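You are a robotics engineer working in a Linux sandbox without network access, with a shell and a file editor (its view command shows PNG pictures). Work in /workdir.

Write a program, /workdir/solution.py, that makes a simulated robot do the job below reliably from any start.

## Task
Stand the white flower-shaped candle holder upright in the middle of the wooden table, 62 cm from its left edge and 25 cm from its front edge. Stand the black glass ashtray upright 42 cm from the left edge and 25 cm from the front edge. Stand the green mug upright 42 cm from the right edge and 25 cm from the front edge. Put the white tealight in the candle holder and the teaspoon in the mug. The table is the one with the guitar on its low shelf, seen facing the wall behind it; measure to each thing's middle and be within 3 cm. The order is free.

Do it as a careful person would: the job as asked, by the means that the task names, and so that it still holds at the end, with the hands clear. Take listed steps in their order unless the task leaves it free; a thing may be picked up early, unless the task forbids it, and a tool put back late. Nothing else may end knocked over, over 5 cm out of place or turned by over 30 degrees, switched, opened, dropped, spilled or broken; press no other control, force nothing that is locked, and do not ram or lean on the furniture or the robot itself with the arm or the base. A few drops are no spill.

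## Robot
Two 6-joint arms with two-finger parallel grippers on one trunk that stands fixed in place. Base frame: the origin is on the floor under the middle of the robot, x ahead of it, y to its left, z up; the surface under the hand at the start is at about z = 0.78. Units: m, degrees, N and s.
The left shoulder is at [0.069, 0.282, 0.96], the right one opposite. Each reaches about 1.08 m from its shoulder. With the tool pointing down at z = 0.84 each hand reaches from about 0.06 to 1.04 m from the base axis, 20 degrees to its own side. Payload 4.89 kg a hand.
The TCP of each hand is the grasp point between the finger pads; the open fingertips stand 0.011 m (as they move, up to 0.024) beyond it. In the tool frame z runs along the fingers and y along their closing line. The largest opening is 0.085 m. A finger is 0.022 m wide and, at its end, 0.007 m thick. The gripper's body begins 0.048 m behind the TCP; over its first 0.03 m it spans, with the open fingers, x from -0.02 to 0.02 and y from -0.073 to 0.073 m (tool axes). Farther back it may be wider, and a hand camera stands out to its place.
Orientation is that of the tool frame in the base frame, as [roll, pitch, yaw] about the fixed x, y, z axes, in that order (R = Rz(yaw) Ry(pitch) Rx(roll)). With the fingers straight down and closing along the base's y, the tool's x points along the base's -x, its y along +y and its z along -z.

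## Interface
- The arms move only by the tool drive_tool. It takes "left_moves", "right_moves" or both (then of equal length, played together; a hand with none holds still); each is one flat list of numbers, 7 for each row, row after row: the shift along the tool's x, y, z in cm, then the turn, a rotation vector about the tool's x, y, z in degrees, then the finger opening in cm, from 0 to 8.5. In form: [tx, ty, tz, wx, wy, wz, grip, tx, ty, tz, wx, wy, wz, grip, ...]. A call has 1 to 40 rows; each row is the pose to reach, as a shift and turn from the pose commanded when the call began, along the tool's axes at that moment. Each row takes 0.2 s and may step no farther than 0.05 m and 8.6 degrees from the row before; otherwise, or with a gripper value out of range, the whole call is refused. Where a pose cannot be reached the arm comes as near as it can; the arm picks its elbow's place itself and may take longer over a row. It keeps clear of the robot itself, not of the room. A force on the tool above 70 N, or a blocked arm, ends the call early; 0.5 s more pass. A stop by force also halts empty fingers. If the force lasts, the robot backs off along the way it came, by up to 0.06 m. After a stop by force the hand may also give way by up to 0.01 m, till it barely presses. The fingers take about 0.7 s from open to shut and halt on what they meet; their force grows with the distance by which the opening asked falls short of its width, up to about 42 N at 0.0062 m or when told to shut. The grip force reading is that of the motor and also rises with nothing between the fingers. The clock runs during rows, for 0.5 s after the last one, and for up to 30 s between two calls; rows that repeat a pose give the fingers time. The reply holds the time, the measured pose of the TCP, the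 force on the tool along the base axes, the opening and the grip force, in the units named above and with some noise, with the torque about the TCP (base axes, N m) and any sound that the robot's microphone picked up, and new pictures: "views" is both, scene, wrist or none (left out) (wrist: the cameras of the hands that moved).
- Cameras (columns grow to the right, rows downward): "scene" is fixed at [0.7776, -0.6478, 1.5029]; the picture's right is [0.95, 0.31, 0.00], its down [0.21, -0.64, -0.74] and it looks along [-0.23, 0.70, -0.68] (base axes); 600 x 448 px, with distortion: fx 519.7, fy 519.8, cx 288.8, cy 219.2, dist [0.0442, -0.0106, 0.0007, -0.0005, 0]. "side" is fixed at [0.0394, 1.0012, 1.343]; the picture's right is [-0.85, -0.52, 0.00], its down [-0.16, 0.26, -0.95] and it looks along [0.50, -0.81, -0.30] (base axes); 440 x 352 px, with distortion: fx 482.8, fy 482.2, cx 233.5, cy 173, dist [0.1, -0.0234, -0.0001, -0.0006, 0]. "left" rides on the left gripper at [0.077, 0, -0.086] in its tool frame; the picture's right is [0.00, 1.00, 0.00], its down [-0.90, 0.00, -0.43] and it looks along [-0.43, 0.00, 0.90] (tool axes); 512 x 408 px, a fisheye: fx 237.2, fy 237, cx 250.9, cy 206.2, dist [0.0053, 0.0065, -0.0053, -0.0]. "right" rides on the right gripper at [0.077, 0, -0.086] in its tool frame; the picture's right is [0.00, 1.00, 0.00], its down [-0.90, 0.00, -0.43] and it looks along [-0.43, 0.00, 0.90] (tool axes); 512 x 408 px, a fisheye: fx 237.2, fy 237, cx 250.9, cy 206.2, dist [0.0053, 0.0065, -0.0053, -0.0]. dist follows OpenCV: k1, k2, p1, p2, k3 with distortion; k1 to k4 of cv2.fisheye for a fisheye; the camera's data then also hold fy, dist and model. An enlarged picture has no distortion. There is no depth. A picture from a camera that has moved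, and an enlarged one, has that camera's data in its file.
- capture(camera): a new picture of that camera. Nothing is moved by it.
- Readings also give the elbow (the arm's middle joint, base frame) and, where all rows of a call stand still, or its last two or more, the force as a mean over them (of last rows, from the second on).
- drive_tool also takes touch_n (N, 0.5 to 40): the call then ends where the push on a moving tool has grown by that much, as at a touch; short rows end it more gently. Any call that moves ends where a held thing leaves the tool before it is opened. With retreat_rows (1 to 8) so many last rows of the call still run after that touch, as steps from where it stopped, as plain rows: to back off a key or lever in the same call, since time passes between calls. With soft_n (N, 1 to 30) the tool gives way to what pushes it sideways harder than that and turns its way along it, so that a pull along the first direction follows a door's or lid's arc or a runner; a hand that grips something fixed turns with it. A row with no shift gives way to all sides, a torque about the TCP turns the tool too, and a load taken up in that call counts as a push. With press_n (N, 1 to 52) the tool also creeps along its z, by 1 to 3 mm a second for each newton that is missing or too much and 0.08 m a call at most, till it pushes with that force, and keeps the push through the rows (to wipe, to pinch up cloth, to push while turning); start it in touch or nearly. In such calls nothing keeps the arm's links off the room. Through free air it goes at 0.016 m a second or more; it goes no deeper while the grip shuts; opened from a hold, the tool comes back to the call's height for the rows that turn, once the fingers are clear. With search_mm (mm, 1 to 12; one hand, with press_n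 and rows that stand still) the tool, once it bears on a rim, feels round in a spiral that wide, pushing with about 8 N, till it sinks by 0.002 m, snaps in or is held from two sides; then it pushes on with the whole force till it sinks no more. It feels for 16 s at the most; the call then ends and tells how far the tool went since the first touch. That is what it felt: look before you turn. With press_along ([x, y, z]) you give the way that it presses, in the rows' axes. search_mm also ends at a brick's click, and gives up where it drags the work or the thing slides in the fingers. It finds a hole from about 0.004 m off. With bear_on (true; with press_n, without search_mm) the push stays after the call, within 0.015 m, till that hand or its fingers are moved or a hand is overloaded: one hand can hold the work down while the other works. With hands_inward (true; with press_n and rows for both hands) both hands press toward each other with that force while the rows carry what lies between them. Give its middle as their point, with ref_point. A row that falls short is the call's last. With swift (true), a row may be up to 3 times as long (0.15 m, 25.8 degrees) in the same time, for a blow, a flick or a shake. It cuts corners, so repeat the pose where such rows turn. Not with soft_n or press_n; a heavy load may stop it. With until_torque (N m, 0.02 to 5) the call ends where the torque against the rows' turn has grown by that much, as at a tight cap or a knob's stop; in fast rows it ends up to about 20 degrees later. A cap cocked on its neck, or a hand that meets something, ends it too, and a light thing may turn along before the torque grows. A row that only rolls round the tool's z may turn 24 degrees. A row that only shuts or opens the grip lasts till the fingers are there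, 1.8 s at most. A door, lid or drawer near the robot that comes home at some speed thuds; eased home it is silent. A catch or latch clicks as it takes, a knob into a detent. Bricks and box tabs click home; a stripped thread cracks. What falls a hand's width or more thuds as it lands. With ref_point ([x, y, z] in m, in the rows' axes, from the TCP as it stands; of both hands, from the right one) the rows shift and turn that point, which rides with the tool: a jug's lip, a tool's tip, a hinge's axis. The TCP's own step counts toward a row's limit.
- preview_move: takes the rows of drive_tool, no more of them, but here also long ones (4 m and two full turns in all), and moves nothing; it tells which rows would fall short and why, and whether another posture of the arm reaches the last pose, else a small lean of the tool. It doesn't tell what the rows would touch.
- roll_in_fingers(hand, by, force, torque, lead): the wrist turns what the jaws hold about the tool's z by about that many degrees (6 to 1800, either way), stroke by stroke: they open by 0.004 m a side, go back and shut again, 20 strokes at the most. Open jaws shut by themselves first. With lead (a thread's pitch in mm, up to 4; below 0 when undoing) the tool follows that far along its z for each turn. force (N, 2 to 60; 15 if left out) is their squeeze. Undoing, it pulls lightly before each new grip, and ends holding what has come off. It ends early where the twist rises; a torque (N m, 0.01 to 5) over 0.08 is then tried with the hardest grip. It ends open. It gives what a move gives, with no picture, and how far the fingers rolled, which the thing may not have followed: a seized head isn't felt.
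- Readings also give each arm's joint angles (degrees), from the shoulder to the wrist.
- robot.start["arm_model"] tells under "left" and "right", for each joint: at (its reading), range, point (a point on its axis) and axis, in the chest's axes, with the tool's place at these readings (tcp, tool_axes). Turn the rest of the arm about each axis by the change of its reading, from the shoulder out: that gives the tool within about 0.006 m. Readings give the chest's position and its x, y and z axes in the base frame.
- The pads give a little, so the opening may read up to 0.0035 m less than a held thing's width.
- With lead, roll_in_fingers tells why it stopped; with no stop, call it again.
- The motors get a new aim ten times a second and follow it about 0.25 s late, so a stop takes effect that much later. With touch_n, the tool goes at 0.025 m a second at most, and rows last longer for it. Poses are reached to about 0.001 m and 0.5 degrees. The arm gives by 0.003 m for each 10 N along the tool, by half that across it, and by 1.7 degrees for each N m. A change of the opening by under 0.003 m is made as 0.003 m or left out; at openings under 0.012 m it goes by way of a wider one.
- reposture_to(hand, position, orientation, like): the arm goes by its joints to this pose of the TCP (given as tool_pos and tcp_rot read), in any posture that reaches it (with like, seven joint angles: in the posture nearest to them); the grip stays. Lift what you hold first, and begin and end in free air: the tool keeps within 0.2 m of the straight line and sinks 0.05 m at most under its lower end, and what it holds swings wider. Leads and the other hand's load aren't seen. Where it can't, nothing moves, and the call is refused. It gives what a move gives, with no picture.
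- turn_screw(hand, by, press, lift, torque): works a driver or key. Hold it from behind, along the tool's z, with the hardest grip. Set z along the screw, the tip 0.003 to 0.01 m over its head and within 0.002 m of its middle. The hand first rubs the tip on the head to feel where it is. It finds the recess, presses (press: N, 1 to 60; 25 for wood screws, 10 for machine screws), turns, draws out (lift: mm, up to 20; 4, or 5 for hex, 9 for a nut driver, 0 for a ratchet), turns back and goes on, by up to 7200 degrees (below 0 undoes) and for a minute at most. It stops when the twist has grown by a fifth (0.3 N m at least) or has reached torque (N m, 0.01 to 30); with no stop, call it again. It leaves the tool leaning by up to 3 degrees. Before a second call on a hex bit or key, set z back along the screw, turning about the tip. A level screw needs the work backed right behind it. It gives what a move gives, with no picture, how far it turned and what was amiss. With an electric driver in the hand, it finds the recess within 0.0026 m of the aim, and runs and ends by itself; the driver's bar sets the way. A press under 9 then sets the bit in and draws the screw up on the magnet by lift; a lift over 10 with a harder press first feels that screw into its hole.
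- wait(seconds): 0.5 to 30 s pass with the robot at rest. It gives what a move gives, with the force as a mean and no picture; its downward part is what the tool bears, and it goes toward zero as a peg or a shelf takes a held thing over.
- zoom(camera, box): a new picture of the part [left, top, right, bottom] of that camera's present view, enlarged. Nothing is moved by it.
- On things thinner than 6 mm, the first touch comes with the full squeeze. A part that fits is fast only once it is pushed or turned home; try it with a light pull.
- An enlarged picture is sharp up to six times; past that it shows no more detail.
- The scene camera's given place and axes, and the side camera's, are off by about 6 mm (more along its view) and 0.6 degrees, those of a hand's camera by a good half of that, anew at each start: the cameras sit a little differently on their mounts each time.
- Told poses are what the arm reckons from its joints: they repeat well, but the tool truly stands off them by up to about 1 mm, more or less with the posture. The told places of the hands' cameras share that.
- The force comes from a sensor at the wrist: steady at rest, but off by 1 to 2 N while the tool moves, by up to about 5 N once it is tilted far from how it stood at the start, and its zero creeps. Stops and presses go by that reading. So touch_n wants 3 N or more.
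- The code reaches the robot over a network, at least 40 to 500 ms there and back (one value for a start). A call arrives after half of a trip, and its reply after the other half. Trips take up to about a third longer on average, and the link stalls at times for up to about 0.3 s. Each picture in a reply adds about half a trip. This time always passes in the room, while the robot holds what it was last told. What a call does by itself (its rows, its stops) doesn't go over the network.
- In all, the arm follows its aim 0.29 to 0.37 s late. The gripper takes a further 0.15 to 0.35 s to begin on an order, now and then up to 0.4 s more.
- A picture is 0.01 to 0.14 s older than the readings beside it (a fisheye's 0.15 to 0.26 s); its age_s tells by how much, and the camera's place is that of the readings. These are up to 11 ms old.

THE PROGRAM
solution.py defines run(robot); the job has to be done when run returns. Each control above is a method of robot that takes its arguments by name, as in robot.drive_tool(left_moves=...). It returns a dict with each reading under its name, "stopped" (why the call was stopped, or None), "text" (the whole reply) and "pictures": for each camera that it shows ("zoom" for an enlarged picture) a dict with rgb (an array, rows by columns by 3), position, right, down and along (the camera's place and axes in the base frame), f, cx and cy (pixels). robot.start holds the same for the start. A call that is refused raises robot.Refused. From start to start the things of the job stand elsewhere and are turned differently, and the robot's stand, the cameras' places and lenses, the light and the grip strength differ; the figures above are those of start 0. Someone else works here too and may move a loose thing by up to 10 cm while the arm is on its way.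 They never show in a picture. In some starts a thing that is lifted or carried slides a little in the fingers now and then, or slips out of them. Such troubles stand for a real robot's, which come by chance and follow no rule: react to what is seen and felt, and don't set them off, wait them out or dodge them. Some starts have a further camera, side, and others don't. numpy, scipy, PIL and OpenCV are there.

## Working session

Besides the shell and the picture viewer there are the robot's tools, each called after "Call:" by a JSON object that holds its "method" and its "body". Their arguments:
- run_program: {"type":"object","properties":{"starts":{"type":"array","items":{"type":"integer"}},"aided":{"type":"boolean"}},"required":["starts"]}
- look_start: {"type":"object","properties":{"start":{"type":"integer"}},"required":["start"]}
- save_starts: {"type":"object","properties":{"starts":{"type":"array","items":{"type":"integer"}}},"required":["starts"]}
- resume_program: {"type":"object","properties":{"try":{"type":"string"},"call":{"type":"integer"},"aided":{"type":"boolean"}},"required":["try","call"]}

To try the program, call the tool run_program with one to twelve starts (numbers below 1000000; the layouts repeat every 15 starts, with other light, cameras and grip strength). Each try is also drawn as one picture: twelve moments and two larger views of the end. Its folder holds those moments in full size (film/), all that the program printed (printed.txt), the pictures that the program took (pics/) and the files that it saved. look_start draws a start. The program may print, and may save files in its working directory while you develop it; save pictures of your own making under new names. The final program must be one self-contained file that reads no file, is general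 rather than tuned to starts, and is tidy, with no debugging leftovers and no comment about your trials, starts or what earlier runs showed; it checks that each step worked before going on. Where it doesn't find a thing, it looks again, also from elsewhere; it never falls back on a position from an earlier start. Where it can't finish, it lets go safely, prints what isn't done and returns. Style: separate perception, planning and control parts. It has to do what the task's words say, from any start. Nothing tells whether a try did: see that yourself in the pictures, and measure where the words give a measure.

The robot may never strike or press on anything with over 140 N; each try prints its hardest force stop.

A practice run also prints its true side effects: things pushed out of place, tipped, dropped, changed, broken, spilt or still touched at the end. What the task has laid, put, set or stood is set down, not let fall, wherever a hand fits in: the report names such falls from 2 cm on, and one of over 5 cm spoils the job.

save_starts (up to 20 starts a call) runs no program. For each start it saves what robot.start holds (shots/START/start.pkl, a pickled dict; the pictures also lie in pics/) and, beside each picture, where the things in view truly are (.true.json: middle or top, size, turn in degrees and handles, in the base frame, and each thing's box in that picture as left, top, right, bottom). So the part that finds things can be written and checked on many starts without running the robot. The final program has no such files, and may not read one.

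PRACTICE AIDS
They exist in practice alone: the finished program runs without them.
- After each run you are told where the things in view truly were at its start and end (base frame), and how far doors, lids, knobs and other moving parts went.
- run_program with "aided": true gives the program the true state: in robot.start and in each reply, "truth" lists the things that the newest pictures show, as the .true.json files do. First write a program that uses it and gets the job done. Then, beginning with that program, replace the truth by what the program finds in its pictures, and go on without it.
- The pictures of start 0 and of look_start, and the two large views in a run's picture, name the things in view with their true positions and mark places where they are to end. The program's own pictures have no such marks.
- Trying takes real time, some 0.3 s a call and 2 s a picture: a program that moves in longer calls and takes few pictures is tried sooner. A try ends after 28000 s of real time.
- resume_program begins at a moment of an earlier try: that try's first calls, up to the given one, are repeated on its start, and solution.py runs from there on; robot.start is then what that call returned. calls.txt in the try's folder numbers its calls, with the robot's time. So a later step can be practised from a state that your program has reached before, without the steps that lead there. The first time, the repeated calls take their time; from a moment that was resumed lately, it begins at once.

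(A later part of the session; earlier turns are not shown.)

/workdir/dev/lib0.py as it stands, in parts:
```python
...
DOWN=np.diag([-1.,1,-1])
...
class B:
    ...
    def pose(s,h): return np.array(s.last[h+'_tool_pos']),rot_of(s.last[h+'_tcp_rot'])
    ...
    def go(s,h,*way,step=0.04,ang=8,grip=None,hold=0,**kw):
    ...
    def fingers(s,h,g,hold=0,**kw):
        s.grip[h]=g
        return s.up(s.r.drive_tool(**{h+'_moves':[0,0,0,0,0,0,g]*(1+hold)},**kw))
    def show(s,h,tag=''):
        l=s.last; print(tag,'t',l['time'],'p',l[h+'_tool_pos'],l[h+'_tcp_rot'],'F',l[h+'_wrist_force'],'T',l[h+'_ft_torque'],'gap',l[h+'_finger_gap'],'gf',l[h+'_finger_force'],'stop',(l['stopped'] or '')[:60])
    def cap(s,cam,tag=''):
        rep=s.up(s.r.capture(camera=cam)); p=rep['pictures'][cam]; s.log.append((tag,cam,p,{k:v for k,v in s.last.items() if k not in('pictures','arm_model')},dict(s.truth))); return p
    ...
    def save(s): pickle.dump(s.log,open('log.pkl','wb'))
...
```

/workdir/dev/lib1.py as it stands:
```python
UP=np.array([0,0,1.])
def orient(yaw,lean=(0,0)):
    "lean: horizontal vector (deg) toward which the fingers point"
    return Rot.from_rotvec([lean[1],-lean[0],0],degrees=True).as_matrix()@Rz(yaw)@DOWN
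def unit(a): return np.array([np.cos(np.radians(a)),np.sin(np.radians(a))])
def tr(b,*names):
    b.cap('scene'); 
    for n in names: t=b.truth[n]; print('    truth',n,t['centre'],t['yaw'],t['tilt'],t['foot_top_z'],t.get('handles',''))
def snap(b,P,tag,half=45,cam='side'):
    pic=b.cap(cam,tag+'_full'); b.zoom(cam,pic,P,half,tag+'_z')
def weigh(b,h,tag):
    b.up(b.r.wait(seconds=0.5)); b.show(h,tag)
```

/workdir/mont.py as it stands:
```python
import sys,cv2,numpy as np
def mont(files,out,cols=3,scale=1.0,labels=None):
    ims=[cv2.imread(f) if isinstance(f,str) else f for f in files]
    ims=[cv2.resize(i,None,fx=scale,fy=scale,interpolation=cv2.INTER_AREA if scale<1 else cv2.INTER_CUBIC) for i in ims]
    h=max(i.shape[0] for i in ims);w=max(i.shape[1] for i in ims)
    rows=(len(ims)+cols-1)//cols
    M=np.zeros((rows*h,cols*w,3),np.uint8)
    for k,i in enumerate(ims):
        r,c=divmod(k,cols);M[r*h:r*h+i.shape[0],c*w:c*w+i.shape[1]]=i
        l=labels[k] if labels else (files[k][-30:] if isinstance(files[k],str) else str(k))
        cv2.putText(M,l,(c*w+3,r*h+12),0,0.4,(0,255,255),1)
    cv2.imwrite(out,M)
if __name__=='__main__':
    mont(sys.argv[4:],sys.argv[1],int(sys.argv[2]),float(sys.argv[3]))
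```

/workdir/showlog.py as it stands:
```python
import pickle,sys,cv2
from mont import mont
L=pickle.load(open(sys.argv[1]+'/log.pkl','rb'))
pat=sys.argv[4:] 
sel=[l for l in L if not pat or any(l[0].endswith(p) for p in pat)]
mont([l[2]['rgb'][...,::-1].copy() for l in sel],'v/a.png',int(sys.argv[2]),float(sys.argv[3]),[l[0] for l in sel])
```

View /workdir/v/a.png

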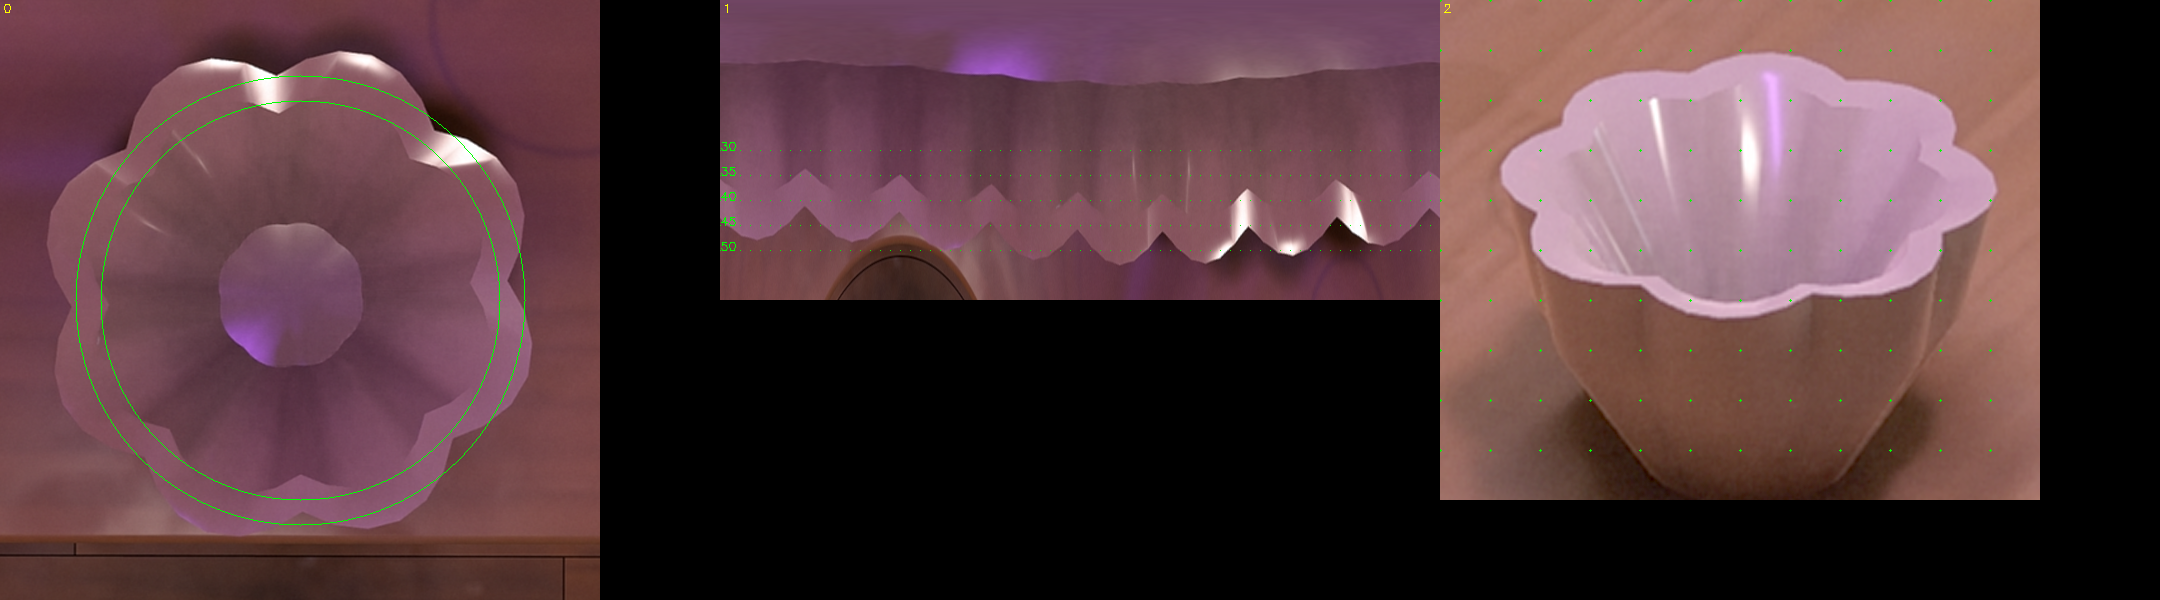

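```bash
cd /workdir; cat > dev/e4.py <<'E'
def trial(b,h,az,th,w,s0):
    T=b.truth; n='tealight holder'; c=np.array(T[n]['centre'][:2]); d=unit(az); t_=np.radians(th)
    k=0.42/np.tan(t_); r0=w*np.sqrt(1-k*k); z0=0.05-(0.043-r0)/0.42
    t=(s0-0.011*np.cos(t_))/np.sin(t_); hh=z0-0.011*np.sin(t_)+t*np.cos(t_)
    R=orient(az+180,d*th); g=np.array([*(c-d*s0),0.78+hh])
    print(f'=== az {az} th {th} w {w} s0 {s0} h {hh:.4f} rel yaw {(az+90-T[n]["yaw"])%36:.0f}')
    pre=g-R[:,2]*0.075
    b.go(h,(pre+UP*0.06,R),(pre,R),grip=8.5)
    r=b.go(h,(g,R),touch_n=5,step=0.005)
    if r['stopped']: b.show(h,'down')
    b.fingers(h,0); b.show(h,'closed'); tr(b,n)
    b.go(h,(g+UP*0.03,R),(g+UP*0.03+[0.03,0,0],R),(g+UP*0.03,R),step=0.015); weigh(b,h,'lifted'); tr(b,n); snap(b,g,f'{az}_{th}',55)
    b.go(h,(g-UP*0.01,R),touch_n=3,step=0.002); b.show(h,'set')
    b.fingers(h,8.5)
    p=b.pose(h)[0]; b.go(h,(p-R[:,2]*0.075,R),(p-R[:,2]*0.075+UP*0.06,R),step=0.015); tr(b,n)
def run(robot):
    b=B(robot); h='left'
    b.go(h,([0.55,0.25,1.05],orient(90)),([0.55,0.25,1.05],orient(170)))
    for az,th,s0 in ((-60,55,0.01),(-50,55,0.01),(-45,45,0.015),(-55,45,0.015),(-50,38,0.02)):
        trial(b,h,az,th,0.038,s0)
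    b.save()
E
cat dev/lib0.py dev/lib1.py dev/e4.py > solution.py
```

```text
(no output)
```

Call:
{"method": "run_program", "body": {"starts": [0], "aided": true}}

```text
start 0: the program ran to its end; ended at 134 s after 66 calls; force stops 0; side effects: none; picture: runs/005_start0/film.png
truly, at the start (base frame, m): tealight holder middle [0.551, 0.185, 0.805], turned -86.0 degrees; guitar table top [0.74, -0.05, 0.78], turned -90.0 degrees; glass ashtray middle [0.831, 0.261, 0.802], turned -152.0 degrees; mug middle [0.653, -0.26, 0.827], turned -90.0 degrees; unlit tealight middle [0.735, 0.044, 0.787], turned -110.0 degrees; teaspoon middle [0.613, -0.125, 0.787], turned -7.0 degrees
truly, at the end (base frame, m): tealight holder middle [0.577, 0.152, 0.805], turned -86.0 degrees; guitar table top [0.74, -0.05, 0.78], turned -90.0 degrees; glass ashtray middle [0.831, 0.261, 0.802], turned -152.0 degrees; mug middle [0.653, -0.26, 0.827], turned -90.0 degrees; unlit tealight middle [0.735, 0.044, 0.787], turned -110.0 degrees; teaspoon middle [0.613, -0.125, 0.787], turned -7.0 degrees
.11] gap 0.0745 gf 41.8 stop 
    truth tealight holder [0.552, 0.183, 0.835] -85.0 0 [0.81, 0.86] 
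set t 51.6 p [0.5447, 0.1913, 0.8077] [-179.8, -55.3, -50.1] F [1.6, 0.7, -3.2] T [-0.42, -0.06, -0.08] gap 0.0745 gf 41.5 stop stopped in row 18 (left hand): the force on the tool changed
    truth tealight holder [0.552, 0.183, 0.805] -85.0 0 [0.78, 0.83] 
=== az -45 th 45 w 0.038 s0 0.015 h 0.0292 rel yaw 22
closed t 65.3 p [0.5413, 0.1937, 0.8098] [-180.0, -45.2, -45.2] F [1.1, 0.9, 0.9] T [-0.27, 0.03, -0.07] gap 0.0753 gf 41.3 stop 
    truth tealight holder [0.552, 0.183, 0.805] -85.0 0 [0.78, 0.83] 
lifted t 70.1 p [0.542, 0.1937, 0.8381] [-180.0, -45.1, -44.7] F [1.3, 0.4, -3.0] T [-0.19, 0.08, -0.04] gap 0.0748 gf 41.5 stop 
    truth tealight holder [0.552, 0.183, 0.833] -85.0 0 [0.808, 0.858] 
set t 76.6 p [0.542, 0.1937, 0.8096] [-180.0, -45.2, -44.7] F [0.9, 1.0, -2.5] T [-0.24, 0.0, -0.03] gap 0.0748 gf 41.2 stop stopped in row 17 (left hand): the force on the tool changed
    truth tealight holder [0.552, 0.183, 0.805] -85.0 0 [0.78, 0.83] 
=== az -55 th 45 w 0.038 s0 0.015 h 0.0292 rel yaw 12
closed t 90.6 p [0.5431, 0.1955, 0.8088] [179.7, -45.2, -54.9] F [1.6, 1.0, -2.0] T [-0.33, 0.1, -0.1] gap 0.0656 gf 41.2 stop 
    truth tealight holder [0.555, 0.178, 0.805] -79.0 1 [0.779, 0.831] 
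lifted t 95.5 p [0.5435, 0.1951, 0.8395] [-179.4, -44.8, -55.5] F [2.3, 1.5, -3.3] T [-0.33, 0.16, -0.2] gap 0.0656 gf 41.1 stop 
    truth tealight holder [0.556, 0.177, 0.836] -79.0 2 [0.809, 0.863] 
set t 102.2 p [0.5435, 0.1954, 0.8085] [179.6, -45.0, -54.8] F [1.1, 0.8, -2.3] T [-0.38, 0.01, -0.07] gap 0.0656 gf 40.0 stop stopped in row 18 (left hand): the force on the tool changed
    truth tealight holder [0.556, 0.178, 0.805] -79.0 0 [0.78, 0.83] 
=== az -50 th 38 w 0.038 s0 0.02 h 0.0316 rel yaw 11
closed t 115.9 p [0.5433, 0.194, 0.8111] [-179.8, -37.9, -50.0] F [1.5, 1.3, -1.4] T [-0.24, 0.15, -0.08] gap 0.0572 gf 41.0 stop 
    truth tealight holder [0.563, 0.17, 0.806] -78.0 2 [0.779, 0.833] 
lifted t 120.8 p [0.5435, 0.1935, 0.8418] [179.9, -38.2, -49.9] F [2.1, 0.6, -2.4] T [-0.14, 0.23, -0.09] gap 0.0572 gf 40.9 stop 
    truth tealight holder [0.563, 0.169, 0.836] -78.0 2 [0.809, 0.864] 
set t 127.6 p [0.5432, 0.1931, 0.8098] [-180.0, -38.0, -50.0] F [0.9, 0.7, -1.2] T [-0.2, 0.08, -0.04] gap 0.0365 gf 0.0 stop stopped in row 19 (left hand): the force on the tool changed
    truth tealight holder [0.577, 0.152, 0.805] -86.0 0 [0.78, 0.83]
```

```bash
cd /workdir; cut -c1-170 runs/005_start0/printed.txt; python3 showlog.py runs/005_start0 5 0.9 _z
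```

```text
=== az -60 th 55 w 0.038 s0 0.01 h 0.0277 rel yaw 8
closed t 15.4 p [0.5464, 0.1935, 0.8083] [179.8, -55.0, -60.0] F [1.4, 1.9, -2.7] T [-0.51, 0.02, -0.16] gap 0.0745 gf 40.8 stop 
    truth tealight holder [0.551, 0.185, 0.805] -86.0 0 [0.78, 0.83] 
lifted t 20.2 p [0.5462, 0.1937, 0.8371] [179.9, -54.9, -60.1] F [2.0, 1.7, -4.3] T [-0.52, 0.04, -0.22] gap 0.0745 gf 40.8 stop 
    truth tealight holder [0.552, 0.185, 0.834] -86.0 0 [0.808, 0.859] 
set t 26.6 p [0.546, 0.193, 0.8081] [179.9, -55.1, -59.8] F [0.7, 1.8, -3.0] T [-0.48, -0.06, -0.08] gap 0.0745 gf 39.3 stop stopped in row 17 (left hand): the force on t
    truth tealight holder [0.551, 0.184, 0.805] -85.0 0 [0.78, 0.83] 
=== az -50 th 55 w 0.038 s0 0.01 h 0.0277 rel yaw 17
closed t 40.1 p [0.5442, 0.192, 0.8075] [179.7, -54.8, -49.7] F [0.9, 0.6, -3.1] T [-0.39, -0.08, -0.02] gap 0.0745 gf 42.0 stop 
    truth tealight holder [0.551, 0.184, 0.805] -85.0 0 [0.78, 0.83] 
lifted t 45.1 p [0.5453, 0.1917, 0.8378] [179.5, -55.2, -49.5] F [1.3, 1.0, -4.7] T [-0.44, -0.08, -0.11] gap 0.0745 gf 41.8 stop 
    truth tealight holder [0.552, 0.183, 0.835] -85.0 0 [0.81, 0.86] 
set t 51.6 p [0.5447, 0.1913, 0.8077] [-179.8, -55.3, -50.1] F [1.6, 0.7, -3.2] T [-0.42, -0.06, -0.08] gap 0.0745 gf 41.5 stop stopped in row 18 (left hand): the force o
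    truth tealight holder [0.552, 0.183, 0.805] -85.0 0 [0.78, 0.83] 
=== az -45 th 45 w 0.038 s0 0.015 h 0.0292 rel yaw 22
closed t 65.3 p [0.5413, 0.1937, 0.8098] [-180.0, -45.2, -45.2] F [1.1, 0.9, 0.9] T [-0.27, 0.03, -0.07] gap 0.0753 gf 41.3 stop 
    truth tealight holder [0.552, 0.183, 0.805] -85.0 0 [0.78, 0.83] 
lifted t 70.1 p [0.542, 0.1937, 0.8381] [-180.0, -45.1, -44.7] F [1.3, 0.4, -3.0] T [-0.19, 0.08, -0.04] gap 0.0748 gf 41.5 stop 
    truth tealight holder [0.552, 0.183, 0.833] -85.0 0 [0.808, 0.858] 
set t 76.6 p [0.542, 0.1937, 0.8096] [-180.0, -45.2, -44.7] F [0.9, 1.0, -2.5] T [-0.24, 0.0, -0.03] gap 0.0748 gf 41.2 stop stopped in row 17 (left hand): the force on t
    truth tealight holder [0.552, 0.183, 0.805] -85.0 0 [0.78, 0.83] 
=== az -55 th 45 w 0.038 s0 0.015 h 0.0292 rel yaw 12
closed t 90.6 p [0.5431, 0.1955, 0.8088] [179.7, -45.2, -54.9] F [1.6, 1.0, -2.0] T [-0.33, 0.1, -0.1] gap 0.0656 gf 41.2 stop 
    truth tealight holder [0.555, 0.178, 0.805] -79.0 1 [0.779, 0.831] 
lifted t 95.5 p [0.5435, 0.1951, 0.8395] [-179.4, -44.8, -55.5] F [2.3, 1.5, -3.3] T [-0.33, 0.16, -0.2] gap 0.0656 gf 41.1 stop 
    truth tealight holder [0.556, 0.177, 0.836] -79.0 2 [0.809, 0.863] 
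set t 102.2 p [0.5435, 0.1954, 0.8085] [179.6, -45.0, -54.8] F [1.1, 0.8, -2.3] T [-0.38, 0.01, -0.07] gap 0.0656 gf 40.0 stop stopped in row 18 (left hand): the force on
    truth tealight holder [0.556, 0.178, 0.805] -79.0 0 [0.78, 0.83] 
=== az -50 th 38 w 0.038 s0 0.02 h 0.0316 rel yaw 11
closed t 115.9 p [0.5433, 0.194, 0.8111] [-179.8, -37.9, -50.0] F [1.5, 1.3, -1.4] T [-0.24, 0.15, -0.08] gap 0.0572 gf 41.0 stop 
    truth tealight holder [0.563, 0.17, 0.806] -78.0 2 [0.779, 0.833] 
lifted t 120.8 p [0.5435, 0.1935, 0.8418] [179.9, -38.2, -49.9] F [2.1, 0.6, -2.4] T [-0.14, 0.23, -0.09] gap 0.0572 gf 40.9 stop 
    truth tealight holder [0.563, 0.169, 0.836] -78.0 2 [0.809, 0.864] 
set t 127.6 p [0.5432, 0.1931, 0.8098] [-180.0, -38.0, -50.0] F [0.9, 0.7, -1.2] T [-0.2, 0.08, -0.04] gap 0.0365 gf 0.0 stop stopped in row 19 (left hand): the force on 
    truth tealight holder [0.577, 0.152, 0.805] -86.0 0 [0.78, 0.83] 
```

View /workdir/v/a.png

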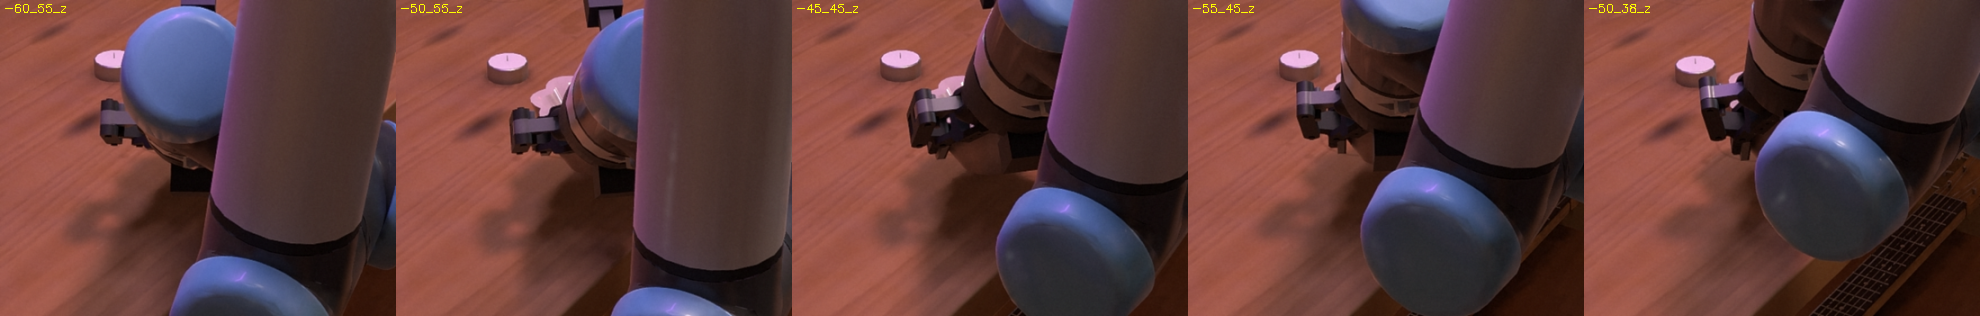

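```bash
cd /workdir; cat > dev/e5.py <<'E'
def run(robot):
    b=B(robot); T=b.truth; h='left'
    xy=lambda n:np.array(T[n]['centre'][:2])
    n='unlit tealight'; c=xy(n); R=orient(0); hc=xy('tealight holder')
    b.go(h,([*c,1.0],R),([*c,0.87],R),grip=6); b.cap(h,'tea_hover_z')
    b.go(h,([*c,0.805],R),touch_n=4,step=0.005); b.fingers(h,3.0); b.show(h,'closed'); tr(b,n)
    b.go(h,([*c,0.885],R),step=0.02); b.cap(h,'tea_held_z'); b.go(h,([*hc,0.885],R),step=0.02); b.cap(h,'tea_over_z')
    b.go(h,([*hc,0.83],R),touch_n=3,step=0.002); b.show(h,'set'); tr(b,n)
    b.fingers(h,5); b.go(h,([*hc,0.92],R),step=0.02); tr(b,n,'tealight holder'); b.cap(h,'tea_done_z'); snap(b,[*hc,0.82],'tea',40)
    b.go(h,([0.45,0.42,1.1],DOWN))
    h='right'; n='teaspoon'; c=xy(n); a=T[n]['yaw']; d=unit(a)
    g=c-d*0.038; R=orient(a+180)
    b.go(h,([*g,1.0],orient(90)),([*g,0.88],R),grip=3); b.cap(h,'sp_hover_z')
    b.go(h,([*g,0.82],R)); b.go(h,([*g,0.795],R),touch_n=3,step=0.002); b.show(h,'table')
    b.go(h,(b.pose(h)[0]+UP*0.0025,R)); b.show(h,'up')
    b.fingers(h,0); b.show(h,'closed'); tr(b,n); snap(b,[*g,0.79],'sp_closed',30)
    b.go(h,([*g,0.93],R),step=0.02); b.show(h,'lifted'); tr(b,n); b.cap(h,'sp_held_z')
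    m=xy('mug')+[0,0.019]; az=-80; e=unit(az)
    # bowl down: tool points along e, bowl toward -e
    R2=orient(az,e*70); 
    top=np.array([*(m+e*0.018),0.78+0.01+0.108*np.cos(np.radians(20))])
    b.go(h,([*g,1.0],orient(az+70)),(top+UP*0.12-[*(e*0.1),0],orient(az)),(top+UP*0.11-[*(e*0.0),0],R2),step=0.03); b.show(h,'over'); tr(b,n); b.cap(h,'sp_over_z'); snap(b,top+UP*0.05,'sp_over',60)
    b.go(h,(top+UP*0.02,R2),touch_n=4,step=0.005); b.show(h,'in')
    b.go(h,(top-UP*0.012,R2),touch_n=3,step=0.002); b.show(h,'set'); tr(b,n); snap(b,top,'sp_in',60); b.cap(h,'sp_in_z')
    b.fingers(h,2.5); tr(b,n)
    p=b.pose(h)[0]; b.go(h,(p-R2[:,2]*0.05,R2),(p-R2[:,2]*0.05+UP*0.08,R2),([*m,0.98],orient(az)),step=0.02); tr(b,n,'mug'); snap(b,top,'sp_done',60); b.cap(h,'sp_done_z')
    b.save()
E
cat dev/lib0.py dev/lib1.py dev/e5.py > solution.py
```

```text
(no output)
```

Call:
{"method": "run_program", "body": {"starts": [0], "aided": true}}

```text
start 0: the program crashed; ended at 54 s after 32 calls; force stops 0; side effects: teaspoon is still touched; picture: runs/006_start0/film.png
truly, at the start (base frame, m): tealight holder middle [0.551, 0.185, 0.805], turned -86.0 degrees; guitar table top [0.74, -0.05, 0.78], turned -90.0 degrees; glass ashtray middle [0.831, 0.261, 0.802], turned -152.0 degrees; mug middle [0.653, -0.26, 0.827], turned -90.0 degrees; unlit tealight middle [0.735, 0.044, 0.787], turned -110.0 degrees; teaspoon middle [0.613, -0.125, 0.787], turned -7.0 degrees
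truly, at the end (base frame, m): tealight holder middle [0.551, 0.185, 0.805], turned -86.0 degrees; guitar table top [0.74, -0.05, 0.78], turned -90.0 degrees; glass ashtray middle [0.831, 0.261, 0.802], turned -152.0 degrees; mug middle [0.653, -0.26, 0.827], turned -90.0 degrees; unlit tealight middle [0.551, 0.185, 0.837], turned -110.0 degrees; teaspoon middle [0.612, -0.111, 0.92], turned 12.0 degrees; capo middle [0.916, -0.3, 0.785], turned -70.0 degrees; capo jaw middle [0.925, -0.318, 0.785], turned to -0.0 degrees (shut 0.0, open 28.0); guitar slide middle [0.9, -0.38, 0.81], turned -90.0 degrees
truly, parts that move: capo jaw turns from 0 (shut) to 28 (open) degrees: -0 at the start, -0 to -0 on the way, -0 at the end
closed t 10.2 p [0.7356, 0.0447, 0.805] [-180.0, 0.0, -180.0] F [0.1, -0.8, 0.8] T [0.11, 0.02, 0.01] gap 0.0375 gf 41.0 stop 
    truth unlit tealight [0.735, 0.045, 0.788] -110.0 0 [0.78, 0.795] 
set t 22.2 p [0.5513, 0.1852, 0.855] [-180.0, 0.0, -180.0] F [0.7, -0.9, 0.4] T [0.07, 0.09, 0.01] gap 0.0375 gf 40.8 stop stopped in row 18 (left hand): the force on the tool changed
    truth unlit tealight [0.551, 0.185, 0.838] -110.0 0 [0.83, 0.845] 
    truth unlit tealight [0.551, 0.185, 0.837] -110.0 0 [0.83, 0.845] 
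    truth tealight holder [0.551, 0.185, 0.805] -86.0 0 [0.78, 0.83] 
table t 43.0 p [0.5752, -0.1206, 0.803] [180.0, 0.0, -7.0] F [0.5, -0.3, 1.3] T [0.03, 0.08, 0.01] gap 0.0305 gf 0.1 stop stopped in row 11 (right hand): the force on the tool change
up t 44.3 p [0.5752, -0.1207, 0.8053] [180.0, -0.1, -7.0] F [0.0, -0.2, 0.5] T [0.03, 0.0, 0.01] gap 0.0305 gf 0.1 stop 
closed t 46.1 p [0.5752, -0.1207, 0.8052] [180.0, -0.1, -7.0] F [0.1, -0.3, 0.4] T [0.03, 0.0, 0.01] gap 0.0084 gf 41.8 stop 
    truth teaspoon [0.613, -0.125, 0.787] -7.0 2 [0.779, 0.795] [[0.594, -0.123, 0.787]]
lifted t 50.6 p [0.5753, -0.1206, 0.9305] [179.9, 0.2, -7.0] F [-0.3, -0.3, -0.4] T [0.05, -0.02, -0.02] gap 0.0084 gf 41.0 stop 
    truth teaspoon [0.613, -0.125, 0.912] -7.0 2 [0.904, 0.92] [[0.594, -0.123, 0.912]]
Traceback (most recent call last):
  File "solution.py", line 100, in run
    b.go(h,([*g,1.0],orient(az+70)),(top+UP*0.12-[*(e*0.1),0],orient(az)),(top+UP*0.11-[*(e*0.0),0],R2),step=0.03); b.show(h,'over'); tr(b,n); b.cap(h,'sp_over_z'); snap(b,top+UP*0.05,'sp_over',60)
    ~~~~^^^^^^^^^^^^^^^^^^^^^^^^^^^^^^^^^^^^^^^^^^^^^^^^^^^^^^^^^^^^^^^^^^^^^^^^^^^^^^^^^^^^^^^^^^^^^^^^^^^^^^^^^^
  File "solution.py", line 38, in go
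    rep=s.up(s.r.drive_tool(**{h+'_moves':[float(x) for x in flat]},**kw))
             ~~~~~~~~~~~~~~^^^^^^^^^^^^^^^^^^^^^^^^^^^^^^^^^^^^^^^^^^^^^^
Refused: row 1 steps farther than a row can; nothing moved
```

```bash
cd /workdir; cut -c1-170 runs/006_start0/printed.txt | head -8; python3 showlog.py runs/006_start0 5 0.75 _z
```

```text
closed t 10.2 p [0.7356, 0.0447, 0.805] [-180.0, 0.0, -180.0] F [0.1, -0.8, 0.8] T [0.11, 0.02, 0.01] gap 0.0375 gf 41.0 stop 
    truth unlit tealight [0.735, 0.045, 0.788] -110.0 0 [0.78, 0.795] 
set t 22.2 p [0.5513, 0.1852, 0.855] [-180.0, 0.0, -180.0] F [0.7, -0.9, 0.4] T [0.07, 0.09, 0.01] gap 0.0375 gf 40.8 stop stopped in row 18 (left hand): the force on the
    truth unlit tealight [0.551, 0.185, 0.838] -110.0 0 [0.83, 0.845] 
    truth unlit tealight [0.551, 0.185, 0.837] -110.0 0 [0.83, 0.845] 
    truth tealight holder [0.551, 0.185, 0.805] -86.0 0 [0.78, 0.83] 
table t 43.0 p [0.5752, -0.1206, 0.803] [180.0, 0.0, -7.0] F [0.5, -0.3, 1.3] T [0.03, 0.08, 0.01] gap 0.0305 gf 0.1 stop stopped in row 11 (right hand): the force on the
up t 44.3 p [0.5752, -0.1207, 0.8053] [180.0, -0.1, -7.0] F [0.0, -0.2, 0.5] T [0.03, 0.0, 0.01] gap 0.0305 gf 0.1 stop Traceback (most recent call last):
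  File "/workdir/showlog.py", line 3, in <module>
    L=pickle.load(open(sys.argv[1]+'/log.pkl','rb'))
                  ~~~~^^^^^^^^^^^^^^^^^^^^^^^^^^^^^
FileNotFoundError: [Errno 2] No such file or directory: 'runs/006_start0/log.pkl'
```

View /workdir/v/a.png

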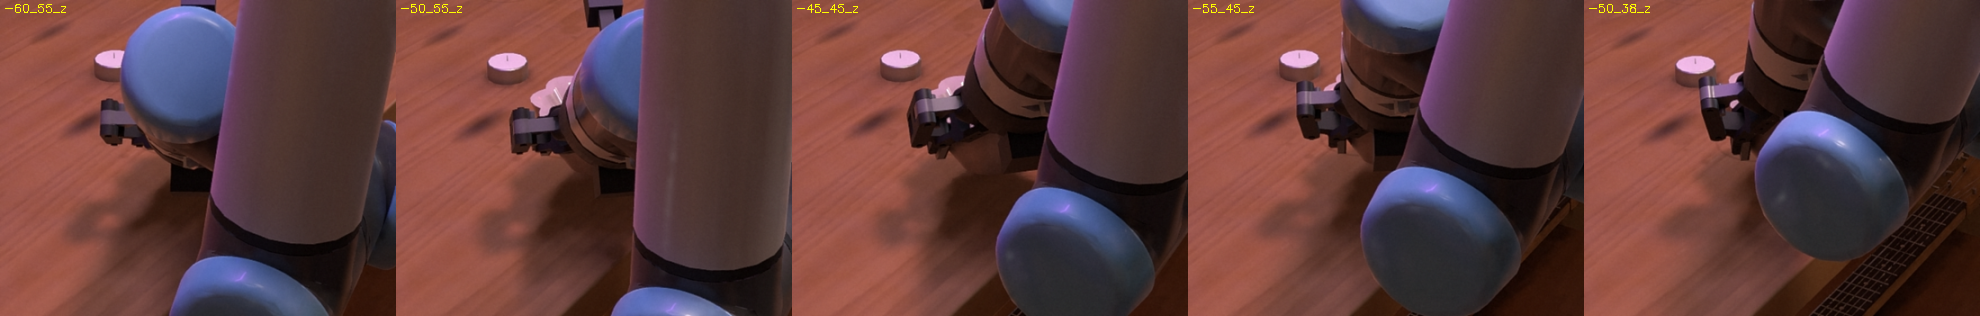

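```bash
cd /workdir; tail -5 runs/006_start0/calls.txt; ls runs/006_start0/film runs/006_start0/pics | tr '\n' ' '; python3 mont.py v/a.png 4 0.8 $(ls runs/006_start0/film/* | tail -2) $(ls runs/006_start0/pics/0[0-9][0-9]_{left,right,zoom}.png | grep -v 000_)
```

```text
27 48.0 s zoom
28 50.6 s drive_tool
29 51.1 s capture
30 51.8 s capture
31 53.6 s drive_tool
runs/006_start0/film: 00_0s.png 01_8s.png 02_11s.png 03_17s.png 04_22s.png 05_23s.png 06_27s.png 07_38s.png 08_43s.png 09_47s.png 10_51s.png 11_54s.png  runs/006_start0/pics: 000_left.json 000_left.png 000_right.json 000_right.png 000_scene.json 000_scene.png 000_side.json 000_side.png 002_left.json 002_left.png 006_scene.json 006_scene.png 008_left.json 008_left.png 011_left.json 011_left.png 014_scene.json 014_scene.png 017_scene.json 017_scene.png 018_left.json 018_left.png 019_side.json 019_side.png 020_zoom.json 020_zoom.png 024_right.json 024_right.png 030_scene.json 030_scene.png 031_side.json 031_side.png 032_zoom.json 032_zoom.png 034_scene.json 034_scene.png 035_right.json 035_right.png 
```

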